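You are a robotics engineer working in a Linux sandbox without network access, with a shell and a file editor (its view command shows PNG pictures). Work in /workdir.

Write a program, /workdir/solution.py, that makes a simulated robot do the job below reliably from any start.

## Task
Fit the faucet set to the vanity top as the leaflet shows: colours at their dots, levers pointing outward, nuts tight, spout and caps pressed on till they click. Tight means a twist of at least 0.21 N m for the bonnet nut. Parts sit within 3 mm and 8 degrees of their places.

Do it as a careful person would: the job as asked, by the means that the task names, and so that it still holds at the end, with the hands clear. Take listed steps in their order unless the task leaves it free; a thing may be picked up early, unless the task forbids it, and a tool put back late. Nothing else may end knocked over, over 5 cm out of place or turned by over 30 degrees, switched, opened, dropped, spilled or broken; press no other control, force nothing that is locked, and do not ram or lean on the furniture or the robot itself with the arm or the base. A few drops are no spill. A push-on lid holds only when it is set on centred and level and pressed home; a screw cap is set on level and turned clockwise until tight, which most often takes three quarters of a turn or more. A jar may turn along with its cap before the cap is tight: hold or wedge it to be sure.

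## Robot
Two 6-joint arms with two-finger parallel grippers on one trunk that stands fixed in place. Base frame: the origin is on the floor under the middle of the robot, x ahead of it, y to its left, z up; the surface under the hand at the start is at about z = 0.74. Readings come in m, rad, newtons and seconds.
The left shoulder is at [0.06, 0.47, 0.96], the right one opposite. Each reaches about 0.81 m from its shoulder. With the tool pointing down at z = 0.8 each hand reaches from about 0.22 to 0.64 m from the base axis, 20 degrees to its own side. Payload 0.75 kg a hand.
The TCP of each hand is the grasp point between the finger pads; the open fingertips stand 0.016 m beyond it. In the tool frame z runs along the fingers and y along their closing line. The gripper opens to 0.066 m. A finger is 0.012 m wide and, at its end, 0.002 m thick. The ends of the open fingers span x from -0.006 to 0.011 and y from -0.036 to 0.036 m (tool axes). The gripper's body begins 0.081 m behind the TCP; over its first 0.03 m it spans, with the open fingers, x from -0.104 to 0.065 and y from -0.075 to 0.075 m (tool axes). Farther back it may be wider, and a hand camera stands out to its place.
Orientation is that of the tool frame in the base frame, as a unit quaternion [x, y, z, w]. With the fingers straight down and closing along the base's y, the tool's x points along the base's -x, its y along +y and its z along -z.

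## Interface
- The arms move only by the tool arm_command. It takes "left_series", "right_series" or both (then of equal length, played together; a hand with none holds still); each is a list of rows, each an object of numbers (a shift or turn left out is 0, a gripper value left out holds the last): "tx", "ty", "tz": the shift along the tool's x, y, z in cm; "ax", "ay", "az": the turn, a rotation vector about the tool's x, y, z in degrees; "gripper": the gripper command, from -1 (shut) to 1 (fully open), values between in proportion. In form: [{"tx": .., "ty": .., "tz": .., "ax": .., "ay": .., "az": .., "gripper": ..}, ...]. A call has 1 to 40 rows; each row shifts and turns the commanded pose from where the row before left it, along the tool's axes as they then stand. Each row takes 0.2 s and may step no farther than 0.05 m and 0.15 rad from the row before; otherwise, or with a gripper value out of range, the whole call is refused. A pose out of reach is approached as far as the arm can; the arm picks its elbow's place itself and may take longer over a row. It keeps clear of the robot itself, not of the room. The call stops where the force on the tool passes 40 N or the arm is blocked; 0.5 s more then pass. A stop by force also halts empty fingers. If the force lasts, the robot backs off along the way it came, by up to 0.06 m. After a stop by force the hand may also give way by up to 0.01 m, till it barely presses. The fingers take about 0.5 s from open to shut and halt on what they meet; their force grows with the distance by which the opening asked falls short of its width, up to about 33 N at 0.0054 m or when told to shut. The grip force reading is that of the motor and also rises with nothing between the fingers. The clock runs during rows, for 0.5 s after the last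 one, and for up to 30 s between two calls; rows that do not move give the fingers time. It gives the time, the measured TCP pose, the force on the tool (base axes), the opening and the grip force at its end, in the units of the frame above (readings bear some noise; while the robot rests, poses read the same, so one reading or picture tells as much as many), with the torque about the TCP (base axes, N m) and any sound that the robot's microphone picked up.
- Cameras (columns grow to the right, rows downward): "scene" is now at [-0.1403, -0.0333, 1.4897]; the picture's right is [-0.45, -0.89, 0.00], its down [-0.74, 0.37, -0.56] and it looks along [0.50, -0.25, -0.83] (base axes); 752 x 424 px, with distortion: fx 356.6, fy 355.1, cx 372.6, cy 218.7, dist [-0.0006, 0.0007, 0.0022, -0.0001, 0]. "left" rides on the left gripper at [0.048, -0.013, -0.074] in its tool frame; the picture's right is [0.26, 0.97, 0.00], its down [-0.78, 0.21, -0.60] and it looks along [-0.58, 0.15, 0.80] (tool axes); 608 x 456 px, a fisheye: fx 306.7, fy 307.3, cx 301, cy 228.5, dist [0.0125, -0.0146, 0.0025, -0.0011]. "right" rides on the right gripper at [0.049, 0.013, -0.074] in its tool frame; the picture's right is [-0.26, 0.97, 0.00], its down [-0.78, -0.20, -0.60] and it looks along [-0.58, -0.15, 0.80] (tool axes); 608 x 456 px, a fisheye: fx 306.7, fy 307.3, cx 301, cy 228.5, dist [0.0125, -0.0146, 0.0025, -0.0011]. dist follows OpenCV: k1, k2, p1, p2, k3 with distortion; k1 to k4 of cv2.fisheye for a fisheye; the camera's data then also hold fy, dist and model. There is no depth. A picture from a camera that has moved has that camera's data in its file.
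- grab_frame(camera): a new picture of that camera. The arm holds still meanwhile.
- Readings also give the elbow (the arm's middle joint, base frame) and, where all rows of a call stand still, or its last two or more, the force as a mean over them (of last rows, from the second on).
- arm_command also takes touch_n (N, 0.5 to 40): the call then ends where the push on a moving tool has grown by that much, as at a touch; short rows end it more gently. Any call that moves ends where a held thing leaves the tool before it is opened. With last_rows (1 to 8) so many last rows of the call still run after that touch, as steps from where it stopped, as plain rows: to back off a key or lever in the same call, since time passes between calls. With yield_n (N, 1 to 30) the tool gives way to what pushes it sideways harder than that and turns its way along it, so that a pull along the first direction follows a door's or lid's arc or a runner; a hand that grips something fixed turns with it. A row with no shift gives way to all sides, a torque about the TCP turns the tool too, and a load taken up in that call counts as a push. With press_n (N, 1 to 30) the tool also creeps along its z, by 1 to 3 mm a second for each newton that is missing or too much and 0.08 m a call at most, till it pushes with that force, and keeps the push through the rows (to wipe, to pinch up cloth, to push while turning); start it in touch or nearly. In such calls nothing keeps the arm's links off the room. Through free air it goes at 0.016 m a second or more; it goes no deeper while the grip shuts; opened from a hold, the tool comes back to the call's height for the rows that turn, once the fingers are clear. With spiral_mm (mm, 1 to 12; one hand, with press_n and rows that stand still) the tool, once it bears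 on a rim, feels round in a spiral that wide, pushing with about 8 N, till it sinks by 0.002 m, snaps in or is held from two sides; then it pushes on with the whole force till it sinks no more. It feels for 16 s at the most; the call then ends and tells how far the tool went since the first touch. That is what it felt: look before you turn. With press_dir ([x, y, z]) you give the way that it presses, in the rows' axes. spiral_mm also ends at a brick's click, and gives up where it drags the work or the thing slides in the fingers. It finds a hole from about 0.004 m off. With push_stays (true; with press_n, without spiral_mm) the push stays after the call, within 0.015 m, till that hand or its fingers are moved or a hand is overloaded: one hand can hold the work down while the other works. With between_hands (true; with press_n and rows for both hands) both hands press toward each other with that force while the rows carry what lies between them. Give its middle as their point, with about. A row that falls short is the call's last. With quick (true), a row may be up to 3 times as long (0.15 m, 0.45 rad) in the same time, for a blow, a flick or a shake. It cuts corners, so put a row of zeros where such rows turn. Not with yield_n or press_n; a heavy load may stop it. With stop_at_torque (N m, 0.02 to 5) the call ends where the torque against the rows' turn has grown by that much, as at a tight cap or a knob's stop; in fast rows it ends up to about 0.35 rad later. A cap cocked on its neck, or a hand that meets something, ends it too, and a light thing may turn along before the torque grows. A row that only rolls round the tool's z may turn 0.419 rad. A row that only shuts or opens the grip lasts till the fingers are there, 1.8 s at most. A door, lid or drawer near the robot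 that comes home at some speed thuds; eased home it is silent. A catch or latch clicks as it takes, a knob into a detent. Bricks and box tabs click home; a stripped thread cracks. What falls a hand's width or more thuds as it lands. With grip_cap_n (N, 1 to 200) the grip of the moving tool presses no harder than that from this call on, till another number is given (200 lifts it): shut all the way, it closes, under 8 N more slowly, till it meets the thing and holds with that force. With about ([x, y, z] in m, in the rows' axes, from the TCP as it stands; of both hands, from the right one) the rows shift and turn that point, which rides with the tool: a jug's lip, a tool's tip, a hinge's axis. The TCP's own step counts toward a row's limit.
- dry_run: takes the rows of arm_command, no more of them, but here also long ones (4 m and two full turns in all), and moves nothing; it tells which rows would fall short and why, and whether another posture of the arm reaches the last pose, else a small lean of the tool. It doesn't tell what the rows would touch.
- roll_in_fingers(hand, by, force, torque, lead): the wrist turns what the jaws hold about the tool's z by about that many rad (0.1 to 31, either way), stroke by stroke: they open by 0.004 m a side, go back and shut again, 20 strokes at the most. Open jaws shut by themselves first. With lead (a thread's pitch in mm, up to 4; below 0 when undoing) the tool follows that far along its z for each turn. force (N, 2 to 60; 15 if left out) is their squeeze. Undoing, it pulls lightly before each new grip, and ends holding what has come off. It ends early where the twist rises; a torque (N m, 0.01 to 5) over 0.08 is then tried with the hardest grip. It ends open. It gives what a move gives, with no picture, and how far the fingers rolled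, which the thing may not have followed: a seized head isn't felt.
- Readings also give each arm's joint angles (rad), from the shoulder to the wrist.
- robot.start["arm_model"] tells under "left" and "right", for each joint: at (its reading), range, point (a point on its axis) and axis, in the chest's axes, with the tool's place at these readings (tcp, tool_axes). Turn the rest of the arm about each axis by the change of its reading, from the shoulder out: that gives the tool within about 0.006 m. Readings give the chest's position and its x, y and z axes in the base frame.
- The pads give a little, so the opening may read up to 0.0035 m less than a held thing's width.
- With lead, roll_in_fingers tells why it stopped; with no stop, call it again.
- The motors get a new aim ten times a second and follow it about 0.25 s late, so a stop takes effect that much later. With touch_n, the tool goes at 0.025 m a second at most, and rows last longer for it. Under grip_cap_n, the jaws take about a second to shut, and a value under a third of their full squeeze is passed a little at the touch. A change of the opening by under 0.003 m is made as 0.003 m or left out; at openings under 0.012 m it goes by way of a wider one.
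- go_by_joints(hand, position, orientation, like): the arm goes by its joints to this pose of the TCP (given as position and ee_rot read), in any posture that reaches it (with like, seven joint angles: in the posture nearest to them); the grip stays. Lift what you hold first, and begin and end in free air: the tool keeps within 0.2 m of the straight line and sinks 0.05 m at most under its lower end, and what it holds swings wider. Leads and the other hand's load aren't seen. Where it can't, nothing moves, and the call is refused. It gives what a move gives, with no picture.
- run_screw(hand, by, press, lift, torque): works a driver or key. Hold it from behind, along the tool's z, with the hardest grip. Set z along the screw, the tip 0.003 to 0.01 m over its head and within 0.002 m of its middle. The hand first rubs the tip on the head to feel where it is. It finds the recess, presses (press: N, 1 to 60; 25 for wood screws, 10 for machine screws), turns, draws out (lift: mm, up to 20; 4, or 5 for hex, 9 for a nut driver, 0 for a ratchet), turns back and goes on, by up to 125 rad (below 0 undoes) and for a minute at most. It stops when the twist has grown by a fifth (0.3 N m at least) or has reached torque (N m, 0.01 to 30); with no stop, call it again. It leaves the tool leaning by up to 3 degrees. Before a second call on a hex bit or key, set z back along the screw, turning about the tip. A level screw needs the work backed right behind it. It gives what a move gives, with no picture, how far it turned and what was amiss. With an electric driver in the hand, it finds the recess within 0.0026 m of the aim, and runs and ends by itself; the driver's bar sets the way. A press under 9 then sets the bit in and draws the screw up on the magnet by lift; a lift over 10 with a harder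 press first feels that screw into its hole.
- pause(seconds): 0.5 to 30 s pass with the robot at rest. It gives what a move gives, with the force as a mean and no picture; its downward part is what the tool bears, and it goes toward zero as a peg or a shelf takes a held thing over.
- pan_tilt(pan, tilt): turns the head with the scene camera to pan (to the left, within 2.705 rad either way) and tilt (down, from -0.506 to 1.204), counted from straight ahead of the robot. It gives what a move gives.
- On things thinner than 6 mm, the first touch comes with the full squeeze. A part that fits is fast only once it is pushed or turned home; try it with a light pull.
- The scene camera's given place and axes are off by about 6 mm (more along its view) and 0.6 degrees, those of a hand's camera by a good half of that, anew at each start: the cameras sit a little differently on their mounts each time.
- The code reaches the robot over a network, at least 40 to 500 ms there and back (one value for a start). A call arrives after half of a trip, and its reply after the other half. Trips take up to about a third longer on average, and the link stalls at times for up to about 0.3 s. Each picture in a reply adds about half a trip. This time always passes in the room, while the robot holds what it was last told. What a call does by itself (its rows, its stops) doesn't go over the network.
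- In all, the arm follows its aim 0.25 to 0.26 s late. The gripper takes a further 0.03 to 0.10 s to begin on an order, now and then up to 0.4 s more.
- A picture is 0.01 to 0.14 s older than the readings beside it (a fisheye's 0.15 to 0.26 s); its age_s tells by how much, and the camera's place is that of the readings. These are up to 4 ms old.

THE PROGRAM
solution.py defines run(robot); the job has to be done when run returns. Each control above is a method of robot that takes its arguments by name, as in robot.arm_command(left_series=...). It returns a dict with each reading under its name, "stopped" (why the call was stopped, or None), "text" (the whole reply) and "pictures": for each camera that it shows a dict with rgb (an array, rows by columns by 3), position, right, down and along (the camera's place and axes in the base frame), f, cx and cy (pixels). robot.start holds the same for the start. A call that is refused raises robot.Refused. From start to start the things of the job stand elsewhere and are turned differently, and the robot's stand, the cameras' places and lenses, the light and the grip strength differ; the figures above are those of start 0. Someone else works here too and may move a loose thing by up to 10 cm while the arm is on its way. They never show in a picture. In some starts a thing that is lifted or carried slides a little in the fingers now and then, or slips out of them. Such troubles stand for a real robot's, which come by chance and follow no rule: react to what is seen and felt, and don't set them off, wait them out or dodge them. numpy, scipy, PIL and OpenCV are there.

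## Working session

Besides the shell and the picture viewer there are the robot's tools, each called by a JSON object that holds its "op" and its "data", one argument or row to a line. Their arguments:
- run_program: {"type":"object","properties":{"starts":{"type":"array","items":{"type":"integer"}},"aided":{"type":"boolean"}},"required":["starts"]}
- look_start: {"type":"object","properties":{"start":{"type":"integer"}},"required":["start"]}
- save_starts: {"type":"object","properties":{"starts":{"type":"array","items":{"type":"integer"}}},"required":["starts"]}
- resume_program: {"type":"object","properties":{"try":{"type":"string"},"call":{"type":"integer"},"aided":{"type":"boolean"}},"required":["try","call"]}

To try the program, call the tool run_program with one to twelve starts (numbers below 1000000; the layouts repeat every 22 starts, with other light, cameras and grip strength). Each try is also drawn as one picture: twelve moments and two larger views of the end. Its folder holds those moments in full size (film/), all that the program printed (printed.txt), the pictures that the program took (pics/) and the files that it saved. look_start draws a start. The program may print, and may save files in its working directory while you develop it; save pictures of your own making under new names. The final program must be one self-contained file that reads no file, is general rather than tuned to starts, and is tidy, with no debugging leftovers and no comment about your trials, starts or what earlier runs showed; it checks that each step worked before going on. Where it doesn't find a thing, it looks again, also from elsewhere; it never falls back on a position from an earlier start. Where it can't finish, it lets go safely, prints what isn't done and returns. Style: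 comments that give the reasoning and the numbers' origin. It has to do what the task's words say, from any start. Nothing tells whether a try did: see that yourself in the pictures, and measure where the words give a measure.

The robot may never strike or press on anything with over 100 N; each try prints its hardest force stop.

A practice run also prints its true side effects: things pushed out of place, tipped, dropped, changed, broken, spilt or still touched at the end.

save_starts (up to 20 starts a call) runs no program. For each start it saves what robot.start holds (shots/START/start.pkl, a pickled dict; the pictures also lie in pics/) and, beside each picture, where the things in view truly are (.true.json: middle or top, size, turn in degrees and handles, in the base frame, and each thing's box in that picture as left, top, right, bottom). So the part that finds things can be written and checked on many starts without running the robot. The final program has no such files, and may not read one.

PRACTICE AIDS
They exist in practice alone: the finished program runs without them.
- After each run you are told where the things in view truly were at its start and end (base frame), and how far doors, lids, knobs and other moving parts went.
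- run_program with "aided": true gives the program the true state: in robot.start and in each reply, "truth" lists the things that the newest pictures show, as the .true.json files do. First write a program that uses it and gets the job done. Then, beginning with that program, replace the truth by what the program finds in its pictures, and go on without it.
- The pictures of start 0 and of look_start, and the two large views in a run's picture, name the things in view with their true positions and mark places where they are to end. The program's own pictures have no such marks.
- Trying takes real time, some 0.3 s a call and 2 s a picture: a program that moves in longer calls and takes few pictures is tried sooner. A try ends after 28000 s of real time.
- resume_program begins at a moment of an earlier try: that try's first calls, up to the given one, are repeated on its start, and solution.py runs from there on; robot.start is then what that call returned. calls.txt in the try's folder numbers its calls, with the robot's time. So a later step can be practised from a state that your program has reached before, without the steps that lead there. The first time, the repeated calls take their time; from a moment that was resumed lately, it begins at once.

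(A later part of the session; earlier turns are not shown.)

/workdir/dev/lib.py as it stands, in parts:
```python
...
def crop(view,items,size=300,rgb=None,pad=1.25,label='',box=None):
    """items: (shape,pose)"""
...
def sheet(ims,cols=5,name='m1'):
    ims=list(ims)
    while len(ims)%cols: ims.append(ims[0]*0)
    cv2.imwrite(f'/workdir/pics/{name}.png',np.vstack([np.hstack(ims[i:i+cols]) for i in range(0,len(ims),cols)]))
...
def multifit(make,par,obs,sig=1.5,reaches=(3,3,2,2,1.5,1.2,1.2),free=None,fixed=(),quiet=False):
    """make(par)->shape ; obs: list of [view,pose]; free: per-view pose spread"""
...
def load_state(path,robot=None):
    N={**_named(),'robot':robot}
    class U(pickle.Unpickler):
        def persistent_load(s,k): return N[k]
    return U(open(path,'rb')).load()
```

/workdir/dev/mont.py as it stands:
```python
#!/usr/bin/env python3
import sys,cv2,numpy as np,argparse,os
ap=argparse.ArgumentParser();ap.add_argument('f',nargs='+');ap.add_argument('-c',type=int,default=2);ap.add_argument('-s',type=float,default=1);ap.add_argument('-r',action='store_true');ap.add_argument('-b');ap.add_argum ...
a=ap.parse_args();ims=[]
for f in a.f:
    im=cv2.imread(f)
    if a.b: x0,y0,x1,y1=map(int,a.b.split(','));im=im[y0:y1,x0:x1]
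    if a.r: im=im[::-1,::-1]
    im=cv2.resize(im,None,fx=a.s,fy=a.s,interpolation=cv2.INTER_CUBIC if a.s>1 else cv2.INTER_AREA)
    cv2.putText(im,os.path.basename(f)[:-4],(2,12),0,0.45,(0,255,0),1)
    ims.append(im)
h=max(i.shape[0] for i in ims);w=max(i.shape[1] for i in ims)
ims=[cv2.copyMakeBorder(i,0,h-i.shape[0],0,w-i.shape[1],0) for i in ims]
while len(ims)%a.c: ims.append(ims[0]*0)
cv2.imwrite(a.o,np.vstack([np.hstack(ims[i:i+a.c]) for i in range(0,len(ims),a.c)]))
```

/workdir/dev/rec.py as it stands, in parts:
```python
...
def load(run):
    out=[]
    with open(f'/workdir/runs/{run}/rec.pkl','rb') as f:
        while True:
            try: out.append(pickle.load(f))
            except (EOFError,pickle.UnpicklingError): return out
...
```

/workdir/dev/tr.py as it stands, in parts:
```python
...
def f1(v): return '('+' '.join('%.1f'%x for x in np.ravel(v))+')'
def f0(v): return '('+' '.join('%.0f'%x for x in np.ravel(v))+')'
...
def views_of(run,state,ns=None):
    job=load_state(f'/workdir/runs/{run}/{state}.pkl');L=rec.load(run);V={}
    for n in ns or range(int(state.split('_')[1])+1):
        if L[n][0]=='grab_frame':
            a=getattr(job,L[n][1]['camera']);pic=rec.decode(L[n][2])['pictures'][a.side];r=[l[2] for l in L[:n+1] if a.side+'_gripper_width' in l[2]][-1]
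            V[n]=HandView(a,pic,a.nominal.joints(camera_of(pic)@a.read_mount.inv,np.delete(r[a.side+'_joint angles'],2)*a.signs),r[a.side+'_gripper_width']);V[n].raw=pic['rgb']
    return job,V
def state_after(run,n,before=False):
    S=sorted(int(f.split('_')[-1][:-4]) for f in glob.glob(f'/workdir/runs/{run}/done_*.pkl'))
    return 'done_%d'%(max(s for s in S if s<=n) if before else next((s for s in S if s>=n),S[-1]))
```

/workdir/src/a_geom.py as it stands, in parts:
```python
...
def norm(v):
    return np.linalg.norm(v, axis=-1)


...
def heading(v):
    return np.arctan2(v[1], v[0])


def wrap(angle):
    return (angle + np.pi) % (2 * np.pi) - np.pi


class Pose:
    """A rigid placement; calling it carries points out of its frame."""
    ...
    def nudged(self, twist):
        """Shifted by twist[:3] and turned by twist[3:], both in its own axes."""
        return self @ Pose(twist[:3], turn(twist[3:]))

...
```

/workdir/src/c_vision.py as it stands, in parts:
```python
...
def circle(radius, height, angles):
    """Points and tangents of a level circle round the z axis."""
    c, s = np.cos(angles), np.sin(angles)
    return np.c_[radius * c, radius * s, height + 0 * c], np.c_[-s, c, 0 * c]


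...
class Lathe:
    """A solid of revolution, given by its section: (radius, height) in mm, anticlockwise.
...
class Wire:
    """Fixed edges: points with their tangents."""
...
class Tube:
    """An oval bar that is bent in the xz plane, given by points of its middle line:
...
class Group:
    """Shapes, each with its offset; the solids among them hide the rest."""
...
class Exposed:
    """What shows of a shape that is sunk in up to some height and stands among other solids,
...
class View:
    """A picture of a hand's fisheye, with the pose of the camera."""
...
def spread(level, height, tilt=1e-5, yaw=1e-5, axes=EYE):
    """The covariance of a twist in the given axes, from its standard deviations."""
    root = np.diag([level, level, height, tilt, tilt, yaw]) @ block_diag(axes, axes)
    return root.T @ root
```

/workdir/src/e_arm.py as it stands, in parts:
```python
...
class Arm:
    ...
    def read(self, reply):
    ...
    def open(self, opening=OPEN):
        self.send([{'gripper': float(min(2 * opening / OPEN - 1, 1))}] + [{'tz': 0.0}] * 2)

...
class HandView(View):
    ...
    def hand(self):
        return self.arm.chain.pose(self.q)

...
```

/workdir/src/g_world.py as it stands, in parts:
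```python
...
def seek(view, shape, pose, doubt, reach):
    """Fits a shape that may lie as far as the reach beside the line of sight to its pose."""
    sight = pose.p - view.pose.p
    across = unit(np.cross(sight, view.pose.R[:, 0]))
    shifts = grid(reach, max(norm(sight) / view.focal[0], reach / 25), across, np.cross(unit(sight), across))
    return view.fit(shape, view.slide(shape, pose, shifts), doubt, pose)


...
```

View /workdir/pics/m1.png

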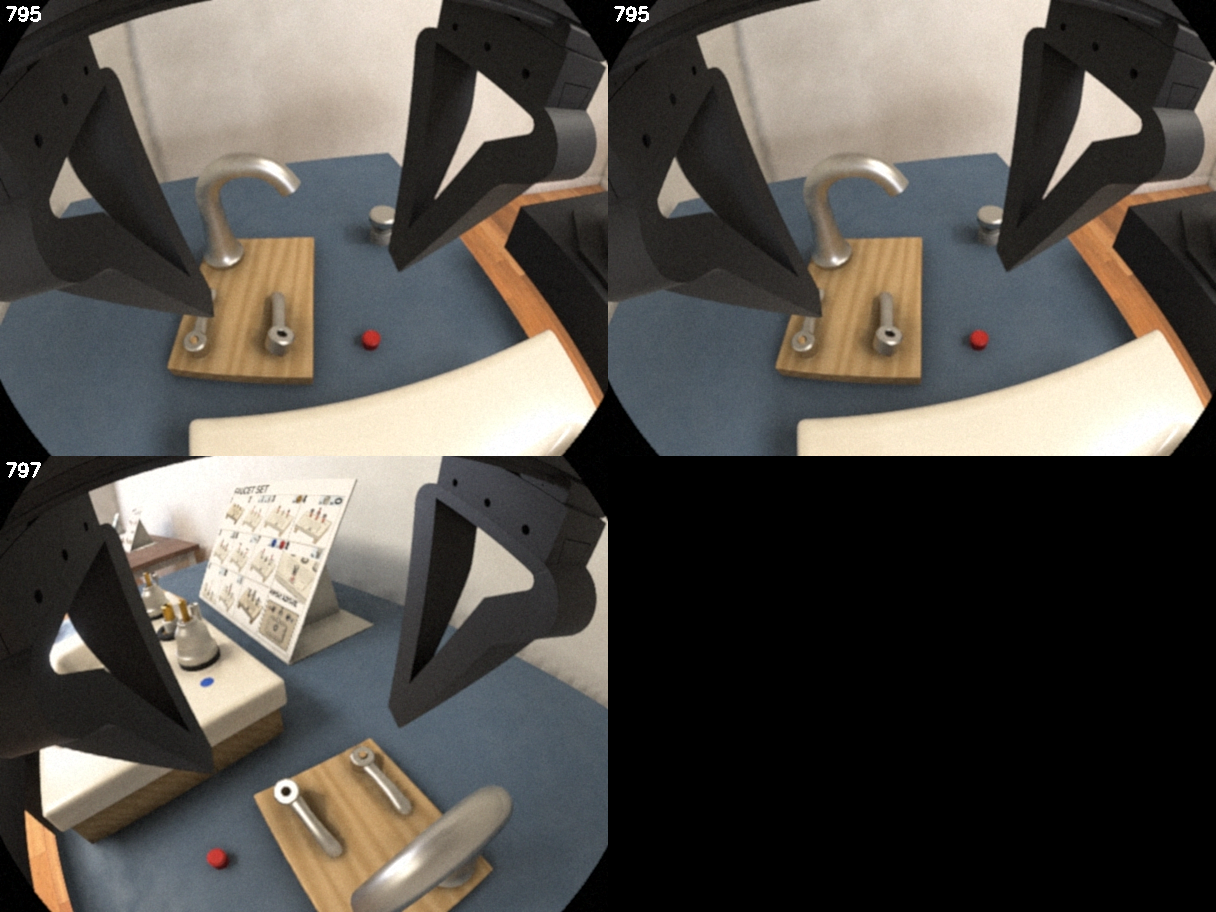

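```bash
cd /workdir; cat > dev/n6.py <<'E'
import glob,re,sys,os
fs=[]
for d in sys.argv[2:]:
    on=False
    for l in open(f'runs/{d}/out.txt'):
        if 'PLAN' in l: on=sys.argv[1] in l
        m=re.search(r'(\d+)   (hand|sight)',l)
        if on and m: fs.append('runs/%s/tr/%04d_%s.png'%(d,int(m[1]),'hand' if m[2]=='hand' else 'see'));print(d,l.strip()[:110])
os.system('python3 dev/mont.py -c 6 -s 1.2 '+' '.join(dict.fromkeys(fs)))
E
python3 dev/n6.py lever 028_start14 028_start19
```

```text
028_start14 812   sight lever 0.56/1.00 (-0.4 0.4 -0.5)
028_start14 823   hand 0.55/0.72 (6.7 0.8 4.7) d (2.6 0.8 -6.3) rot (-0.1 0.4 0.4) w23.0
028_start14 860   hand 0.52/0.74 (5.2 -0.1 7.7) d (-1.5 -0.9 3.1) rot (-0.7 -0.1 1.7) w22.7
028_start14 888   sight lever 0.54/1.00 (1.3 -0.6 0.5)
028_start14 891   sight lever 0.53/1.00 (-0.4 0.3 -0.2)
028_start14 904   hand 0.67/0.65 (4.1 -0.6 11.1) d (0.1 -0.6 -0.1) rot (-0.1 0.2 0.7) w11.5
028_start14 924   sight lever 0.69/1.00 (0.3 -0.4 0.5)
028_start19 818   sight lever 0.57/1.00 (0.3 -0.6 -0.4)
028_start19 830   hand 0.65/0.60 (2.4 -0.3 10.1) d (-0.9 -0.3 -1.5) rot (-0.3 5.0 -1.5) w23.0
028_start19 850   sight lever 0.58/1.00 (0.2 0.5 -0.4)
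028_start19 852   sight lever 0.53/1.00 (0.0 -0.6 1.0)
028_start19 854   sight lever 0.54/1.00 (-0.4 0.2 -0.5)
028_start19 857   sight lever 0.57/1.00 (-0.8 0.5 -0.7)
028_start19 866   hand 0.70/0.75 (3.1 -0.1 10.0) d (-1.1 -0.1 -0.5) rot (0.2 0.5 1.9) w23.0
028_start19 886   sight lever 0.57/1.00 (-0.3 -0.4 0.9)
028_start19 890   sight lever 0.48/1.00 (0.6 -0.4 0.6)
028_start19 901   hand 0.52/0.89 (3.4 -0.1 8.2) d (-0.1 -0.1 -3.6) rot (0.2 -1.0 1.7) w11.5
028_start19 927   hand 0.60/0.89 (3.8 -0.1 11.2) d (0.3 -0.1 3.0) rot (0.4 10.3 0.0) w11.5
028_start19 951   sight lever 0.53/1.00 (-0.6 0.3 1.5)
```

View /workdir/pics/m1.png

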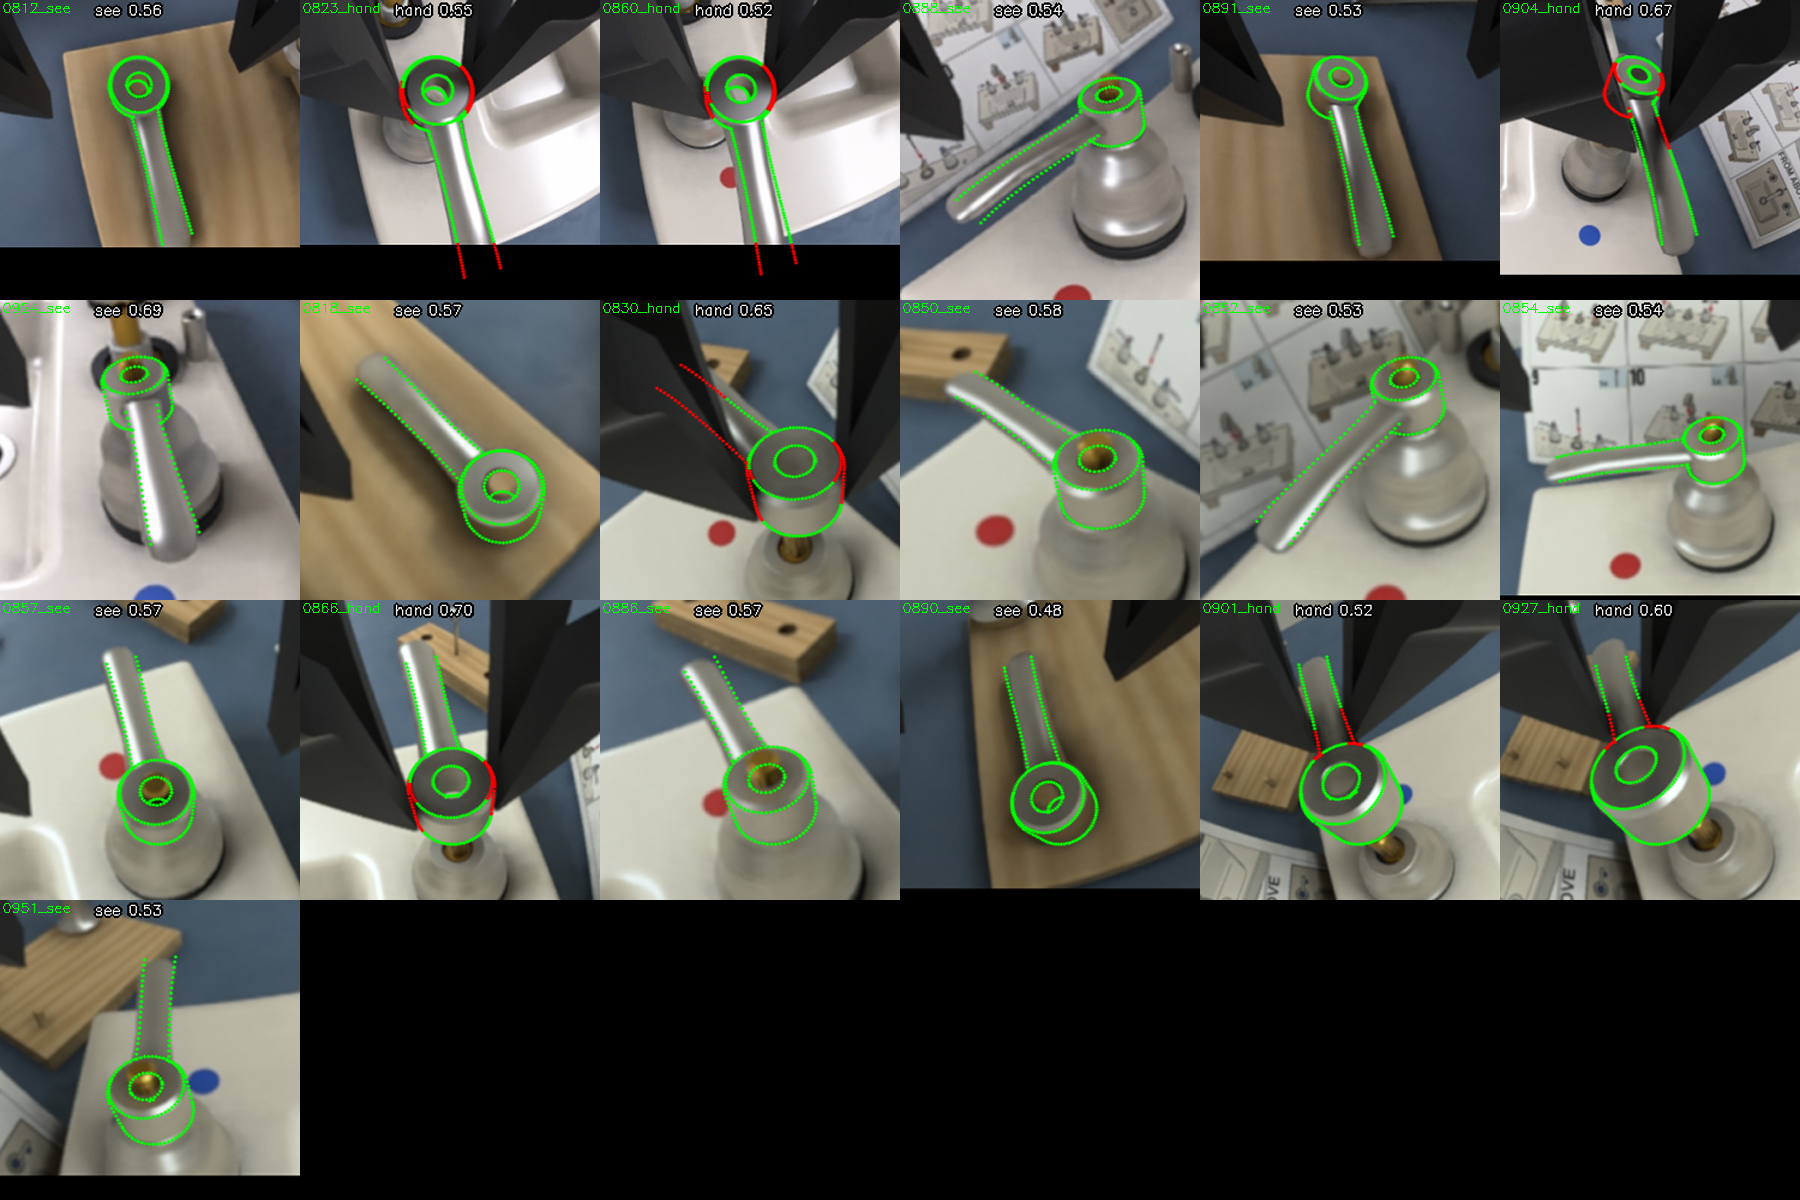

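```bash
cd /workdir; cat > dev/n7.py <<'E'
# collects views of a kind: (run,n,what,picture view, prior pose) -> /tmp/obs_KIND.pkl
exec(open('/workdir/dev/lib.py').read());exec(open('/workdir/dev/tr.py').read())
name=sys.argv[1];obs=[]
for d in sorted(sum((glob.glob(f'runs/{a}*') for a in sys.argv[2:]),[])):
    run=d[5:];on=False;ev=[]
    for l in open(d+'/out.txt'):
        if 'PLAN' in l: on=name in l.split('(')[0];first=True;n0=int(re.search(r'(\d+) PLAN',l)[1]);where=np.array(re.search(r'PLAN[^(]*\((.*?)\)',l)[1].split(),float)*MM
        if 'FAIL' in l: on=False
        m=re.search(r'(\d+)   (hand|sight)',l)
        if on and m: ev.append((int(m[1]),'hand' if m[2]=='hand' else 'pick' if first else 'sits',where));first=False
    if not ev: continue
    H={}
    with open(d+'/hand.pkl','rb') as f:
        while True:
            try: h=pickle.load(f);H[h['n']]=h
            except EOFError: break
    L=rec.load(run);rec_load=rec.load;rec.load=lambda r:L
    for n,what,where in ev:
        job,V=views_of(run,state_after(run,n),[n]);v=V[n];j0=load_state(f'{d}/{state_after(run,n,True)}.pkl');pad=None
        if what=='hand':
            h=H[n];pose=v.hand@Pose(*h['held']);pad=h['pad']
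        elif what=='pick':
            pose=min((p for p in j0.scene.parts if name in p.kind.name),key=lambda p:norm(p.pose.p-where)).pose
            if norm(pose.p-where)>.01: continue
        else:
            new=[p for p in job.scene.parts if p.fitted and name in p.kind.name and not any(q.fitted and norm(q.pose.p-p.pose.p)<.001 and q.kind is p.kind for q in j0.scene.parts)]
            if not new: continue
            pose=new[0].pose
        tr=[t for t in L[n][2].get('truth',[]) if name.split()[-1] in t['name'] and 'centre' in t]
        tr=min(tr,key=lambda t:norm(t['centre']-pose.p),default=None)
        obs.append(dict(run=run,n=n,what=what,pic=L[n][2]['pictures'][v.arm.side],cam=(v.pose.p,v.pose.R),hand=(v.hand.p,v.hand.R),clear=np.packbits(v.clear),pose=(pose.p,pose.R),pad=pad,truth=tr,vy=heading(job.scene.vanity.pose.R[:,0])))
    rec.load=rec_load
pickle.dump(obs,open(f'/tmp/obs_{name.split()[-1]}.pkl','wb'));print(len(obs))
E
cat >> dev/tr.py <<'E'
def observations(name):
    for o in pickle.load(open(f'/tmp/obs_{name}.pkl','rb')):
        v=View({**o['pic'],'rgb':cv2.imdecode(o['pic']['rgb'],1)},Pose(*o['cam']));v.clear=np.unpackbits(o['clear']).reshape(456,608);v.hand=Pose(*o['hand']);v.raw=cv2.imdecode(o['pic']['rgb'],1)
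        yield o,v,Pose(*o['pose'])
E
python3 dev/n7.py lever 027 028; cat > dev/n8.py <<'E'
exec(open('/workdir/dev/lib.py').read());exec(open('/workdir/dev/tr.py').read())
obs=[];sh=LEVER.shape
for o,v,pose in observations('lever'):
    d=spread(1.5*MM,1.5*MM,2*DEG,4*DEG,pose.R);p0=seek(v,sh,pose,d,4*MM).pose
    m=max((v.fit(sh,Pose(p0.p,pose.R).nudged(np.r_[0,0,0,0,b*DEG,a*DEG]),d,pose,(5,3,2,1.5,1.2)) for a in range(-6,7,2) for b in ((0,4) if o['what']=='sits' else (0,))),key=lambda m:m.score)
    if m.score>.5: obs.append([v,m.pose,o,m.score])
print(len(obs),np.mean([o[3] for o in obs]))
def make(p): return Group((Lathe((p['bore'],0),(p['r'],0),(p['r'],p['h1']),(p['r2'],p['h']),(p['bore'],p['h'])),ORIGIN),(Tube(*[(x,p[f'z{x}'],p[f't{x}'],p[f'w{x}']) for x in (12,30,50,68)]),ORIGIN))
par=dict(bore=4.8,r=11.85,h1=14.5,r2=11.05,h=16,z12=9.6,t12=5.4,w12=5.5,z30=10.3,t30=4.9,w30=5.1,z50=10.8,t50=4.3,w50=5.7,z68=8.6,t68=4.2,w68=6.5)
O=[o[:2] for o in obs]
par=multifit(make,par,O,free=np.array([1*MM]*3+[1.5*DEG]*3),reaches=(4,3,3,2,2,1.5),fixed=('r',))
sh=make(par);print(np.mean([v.fit(sh,p,spread(1*MM,1*MM,DEG,DEG)).score for v,p in O]))
sheet([crop(v,[(sh,p)],380,rgb=v.raw,pad=1.2) for v,p in O[2::5][:8]],4)
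E
python3 dev/n8.py
```

```text
40
37 0.6026887350710677
37 views, mad 0.35 bore=4.89(0.02) h1=14.11(0.11) r2=11.20(0.02) h=15.68(0.07) z12=11.96(0.14) t12=1.53(0.49) w12=6.20(0.05) z30=10.97(0.17) t30=4.02(0.17) w30=5.17(0.02) z50=10.64(0.26) t50=4.23(0.18) w50=5.76(0.03) z68=7.97(0.37) t68=4.02(0.43) w68=6.33(0.09)
0.6186763648057816
```

View /workdir/pics/m1.png

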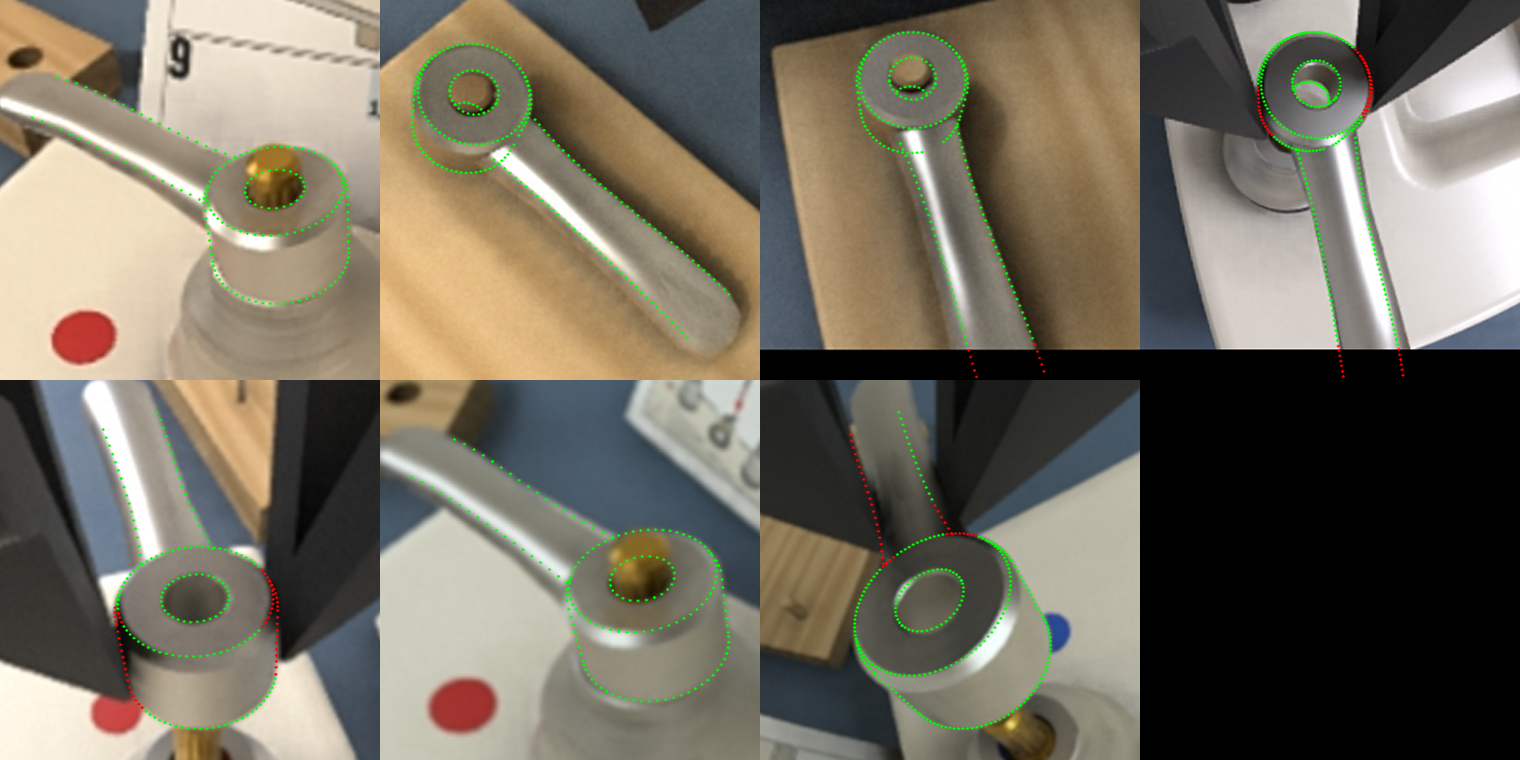

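```bash
cd /workdir; cat > dev/n9.py <<'E'
exec(open('/workdir/dev/lib.py').read());exec(open('/workdir/dev/tr.py').read())
def make(g,tip=False):
    m=[(Lathe((4.85,0),(11.85,0),(11.85,14.3),(11.15,15.8),(4.85,15.8)),ORIGIN),(Tube((12,10.4,4.5+g,6.1+g/2),(30,10.6,4.3+g,5.15+g/2),(50,10.6,4.2+g,5.75+g/2),(68,8.2,3.8+g,6.3+g/2)),ORIGIN)]
    if tip: m.append((Wire(circle(6.3*MM,7.7*MM,np.linspace(-1.2,1.2,14))),X*tip*MM))
    return Group(*m)
OB=list(observations('lever'))
for nm,sh in (('old',LEVER.shape),('g0',make(0)),('g.5',make(.5)),('g1',make(1)),('tip67',make(.5,67)),('tip68.5',make(.5,68.5)),('tip70',make(.5,70))):
  E={'pick':[],'hand':[],'sits':[]};S=[]
  for o,v,pose in OB:
    d=spread(1.5*MM,1.5*MM,(2 if o['what']=='sits' else .5)*DEG,4*DEG,pose.R);m0=seek(v,sh,pose,d,4*MM)
    m=max((v.fit(sh,Pose(m0.pose.p,pose.R).nudged(np.r_[0,0,0,0,b*DEG,a*DEG]),d,pose,(5,3,2,1.5,1.2)) for a in range(-8,9,2) for b in ((0,4) if o['what']=='sits' else (0,))),key=lambda m:m.score)
    if o['truth']: E[o['what']].append([wrap(heading(x.pose.R[:,0])-o['vy']-o['truth']['yaw']*DEG)/DEG for x in (m0,m)])
    S.append(m.score)
  print(nm,'%.3f'%np.mean(S))
  for k,e in E.items():
    if e: e=np.array(e);print('   ',k,*((f0(e[:,0]),) if nm=='old' else ()),f0(e[:,1]),'%.1f'%np.sqrt(np.mean(e[:,1]**2)))
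E
python3 dev/n9.py
```

```text
old 0.569
    pick (1 -1 1 2 1 1 1 1 1 0 0 1 1 1 1 1 1) (1 -1 1 1 1 1 1 1 1 -0 -0 1 0 1 -1 1 1) 0.8
    hand (-1 -2 1 2 1 -1 -1 1 1 4 1 -1 1 -2 -2 1 -2 2 0) (-1 -2 1 2 -1 2 1 1 -2 -1 0 -2 1 -2 -2 -2 -1 -1 0) 1.4
    sits (2 -1 2 3) (-3 -3 -3 4) 3.2
g0 0.578
    pick (1 1 1 0 1 1 1 1 1 0 1 1 0 1 1 1 1) 0.8
    hand (-1 -1 1 2 -1 2 1 1 1 -1 0 -2 1 -1 -2 -1 -2 -1 0) 1.3
    sits (-3 -4 -1 4) 3.0
g.5 0.582
    pick (0 -0 1 0 1 -0 1 1 1 0 0 0 -0 0 0 1 0) 0.4
    hand (0 0 1 1 -1 2 -1 -1 -2 1 1 -2 1 -1 -2 -1 -1 -1 -1) 1.2
    sits (0 -4 -3 3) 2.9
g1 0.609
    pick (0 0 0 -0 1 -0 0 -0 -0 -0 0 0 -0 0 0 0 0) 0.3
    hand (1 -1 -1 -0 0 1 0 -1 0 -0 -1 -1 0 -0 -2 -1 -1 -1 0) 0.9
    sits (-0 -4 1 1) 2.3
tip67 0.574
    pick (-0 1 1 0 1 0 1 1 1 0 0 0 -0 0 0 1 0) 0.4
    hand (0 -0 1 0 -1 2 -1 -1 -2 1 0 -1 1 -1 -2 4 -1 -5 -1) 1.8
    sits (-1 -2 2 -1) 1.3
tip68.5 0.570
    pick (-0 1 1 0 1 0 1 1 1 0 0 -0 -0 0 0 1 0) 0.4
    hand (0 0 1 1 -1 2 -1 -1 -2 1 1 -1 1 -1 -2 4 -1 -1 -1) 1.4
    sits (-1 -2 2 0) 1.5
tip70 0.568
    pick (0 1 1 -0 1 0 1 1 1 0 -0 0 -0 0 -0 1 1) 0.5
    hand (0 1 1 1 -1 2 -1 -1 -2 1 1 -1 1 -1 -2 7 -1 -1 -1) 1.9
    sits (-1 -2 -3 3) 2.6
```

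```bash
cd /workdir; cat > dev/n9.py <<'E'
exec(open('/workdir/dev/lib.py').read());exec(open('/workdir/dev/tr.py').read())
def make(p):
    m=[(Lathe((4.85,0),(11.85,0),(11.85,14.3),(11.15,15.8),(4.85,15.8)),ORIGIN),(Tube(*[(x,p[f'z{x}'],p[f't{x}'],p[f'w{x}']) for x in (12,30,50,68)]),ORIGIN)]
    if 'tx' in p: m.append((Wire(circle(p['tr']*MM,p['tz']*MM,np.linspace(-1.2,1.2,14))),X*p['tx']*MM))
    return Group(*m)
OB=list(observations('lever'))
def test(sh,nm):
  E={'pick':[],'hand':[],'sits':[]};S=[];O=[]
  for o,v,pose in OB:
    d=spread(1.5*MM,1.5*MM,(2 if o['what']=='sits' else .5)*DEG,4*DEG,pose.R);m0=seek(v,sh,pose,d,4*MM)
    m=max((v.fit(sh,Pose(m0.pose.p,pose.R).nudged(np.r_[0,0,0,0,b*DEG,a*DEG]),d,pose,(5,3,2,1.5,1.2)) for a in range(-8,9,2) for b in ((0,4) if o['what']=='sits' else (0,))),key=lambda m:m.score)
    E[o['what']].append(wrap(heading(m.pose.R[:,0])-o['vy']-o['truth']['yaw']*DEG)/DEG);S.append(m.score)
    if m.score>.5 and abs(E[o['what']][-1])<1.3: O.append([v,m.pose])
  print(nm,'%.3f'%np.mean(S),*['%s %.1f max %.1f'%(k,np.sqrt(np.mean(np.square(e))),np.abs(e).max()) for k,e in E.items()]);return O
def P(t,w): return dict(z12=10.4,t12=4.5+t,w12=6.1+w,z30=10.6,t30=4.3+t,w30=5.15+w,z50=10.6,t50=4.2+t,w50=5.75+w,z68=8.2,t68=3.8+t,w68=6.3+w)
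for t,w in ((1,.8),(2,.5),(0,.8),(1.5,1.1)): test(make(P(t,w)),(t,w))
p=P(1,.7);O=test(make(p),'p')
p=multifit(make,p,O,sig=.4,free=np.array([1*MM]*3+[.7*DEG]*3),reaches=(2,2,1.5,1.5));O=test(make(p),'fit')
p=multifit(make,{**p,'tx':67,'tr':6.8,'tz':7.7},O,sig=1.5,fixed=list(p),reaches=(8,6,4,3,2));O=test(make(p),'tip')
sheet([crop(v,[(make(p),q)],380,rgb=v.raw,pad=1.2) for v,q in O[1::4][:8]],4)
E
python3 dev/n9.py
```

```text
(1, 0.8) 0.627 pick 0.3 max 0.9 hand 0.5 max 1.5 sits 1.7 max 3.2
(2, 0.5) 0.617 pick 0.3 max 0.8 hand 0.9 max 2.2 sits 2.7 max 5.4
(0, 0.8) 0.625 pick 0.3 max 1.0 hand 0.5 max 1.0 sits 2.6 max 4.4
(1.5, 1.1) 0.610 pick 0.4 max 1.0 hand 0.8 max 2.6 sits 2.8 max 5.5
p 0.622 pick 0.3 max 0.8 hand 0.5 max 1.2 sits 2.3 max 4.6
39 views, mad 0.32 z12=9.43(0.13) t12=5.49(0.26) w12=6.98(0.04) z30=10.50(0.10) t30=5.11(0.15) w30=5.96(0.02) z50=11.06(0.15) t50=4.54(0.16) w50=6.63(0.02) z68=8.30(0.22) t68=4.84(0.30) w68=7.16(0.06)
fit 0.637 pick 0.3 max 0.8 hand 0.5 max 1.0 sits 1.1 max 1.9
39 views, mad 0.42 tx=66.78(0.21) tr=7.05(0.15) tz=7.88(0.11)
tip 0.632 pick 0.3 max 0.8 hand 0.5 max 1.0 sits 0.9 max 1.4
```

View /workdir/pics/m1.png

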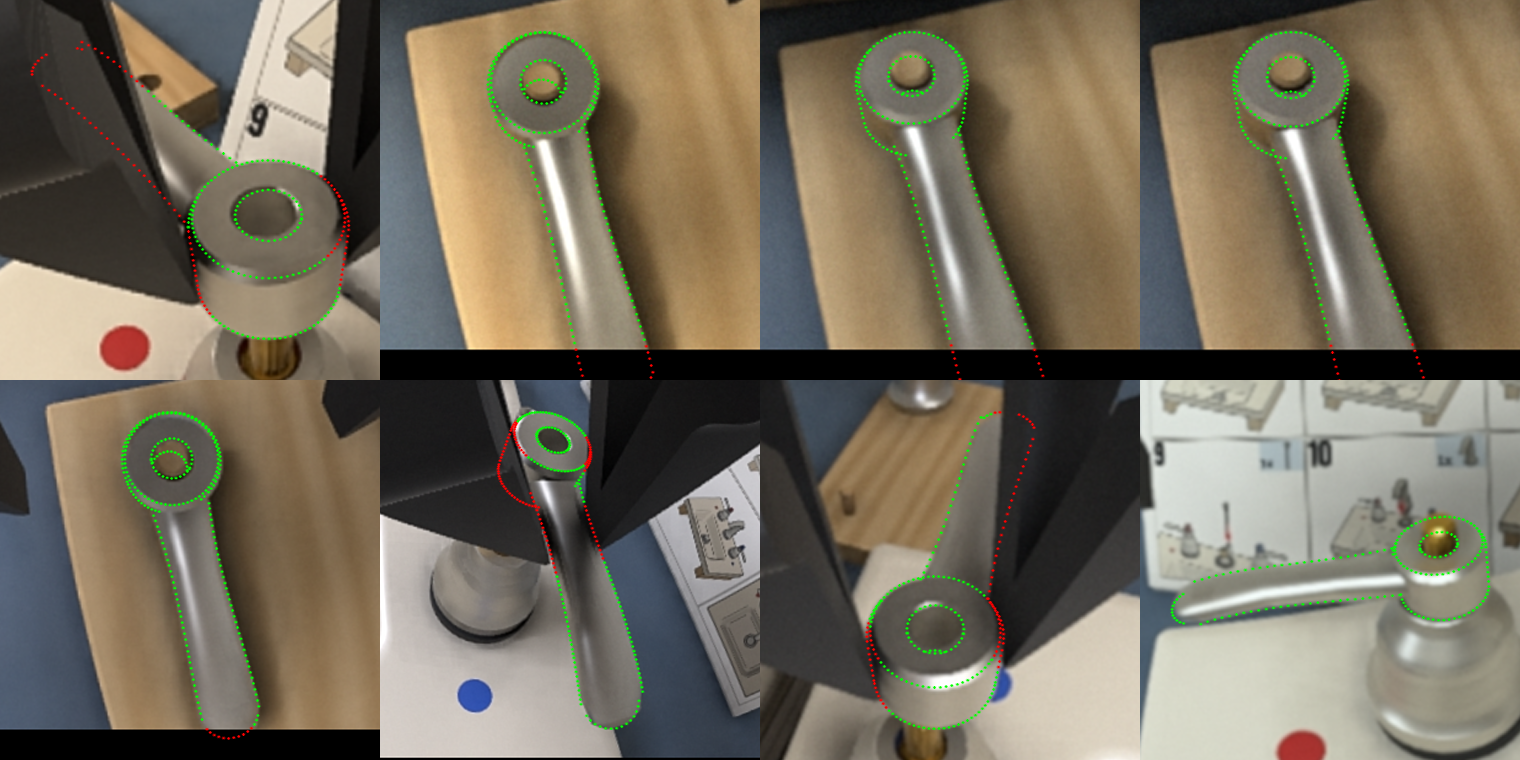

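```bash
cd /workdir; for k in "base ring" cartridge "bonnet nut" cap "handle bell" sleeve stopper "lift pin" spout; do python3 dev/n7.py "$k" 027 028 >/dev/null; done; cat > dev/n10.py <<'E'
exec(open('/workdir/dev/lib.py').read());exec(open('/workdir/dev/tr.py').read())
ims=[]
for nm,k in dict(ring=RING,cartridge=CARTRIDGES[0],nut=NUT,cap=CAPS[0],bell=BELL,sleeve=SLEEVE,stopper=STOPPER,pin=PIN,spout=SPOUT).items():
    S={'pick':[],'hand':[]};W=[];D={'pick':[],'hand':[]}
    for o,v,pose in observations(nm):
        if o['what']=='sits': continue
        sh=Exposed(k.shape,22*MM if o['what']=='pick' and .743<pose.p[2]<.748 else -1)
        m=seek(v,sh,pose,spread(2*MM,2*MM,.7*DEG,3*DEG,pose.R),8*MM);S[o['what']].append(m.score);W.append((m.score,v,sh,m.pose,o))
        if m.score>.4: D[o['what']].append((m.pose.p-pose.p)[2]*1000)
    print(nm,*['%s %d %s dz %s'%(w,len(s),f0(np.percentile(s,[0,10,50])*100),f1(np.percentile(D[w],[10,50,90]))) for w,s in S.items()])
    W=sorted((w for w in W if w[0]>.25),key=lambda w:w[0])
    ims+=[crop(v,[(sh,p)],300,rgb=v.raw,pad=1.3,label='%s %d %.2f'%(o['run'],o['n'],s)) for s,v,sh,p,o in (W[0],W[2])]
sheet(ims,6)
E
python3 dev/n10.py
```

```text
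ring pick 41 (8 46 76) dz (0.1 0.7 1.3) hand 43 (71 72 75) dz (-0.1 0.6 1.3)
cartridge pick 26 (57 63 68) dz (-1.9 -1.3 -0.7) hand 41 (46 62 71) dz (-0.3 1.4 2.2)
nut pick 25 (68 72 76) dz (-1.0 -0.2 0.3) hand 30 (57 59 69) dz (-0.2 0.6 1.5)
cap pick 16 (3 66 77) dz (-0.5 0.4 1.1) hand 21 (77 77 83) dz (-0.2 1.5 2.6)
bell pick 19 (61 64 70) dz (0.0 0.8 1.3) hand 21 (59 66 73) dz (-0.1 0.7 2.4)
sleeve pick 10 (76 77 84) dz (-1.0 -0.5 -0.2) hand 12 (63 65 75) dz (-0.4 0.6 1.9)
stopper pick 8 (73 75 76) dz (0.1 0.3 0.9) hand 8 (76 79 82) dz (0.8 1.6 2.3)
pin pick 8 (74 76 80) dz (-0.1 0.5 0.9) hand 8 (69 70 80) dz (-0.2 0.4 1.5)
spout pick 9 (74 75 79) dz (-0.3 0.2 0.6) hand 11 (0 49 62) dz (-0.3 0.4 1.6)
```

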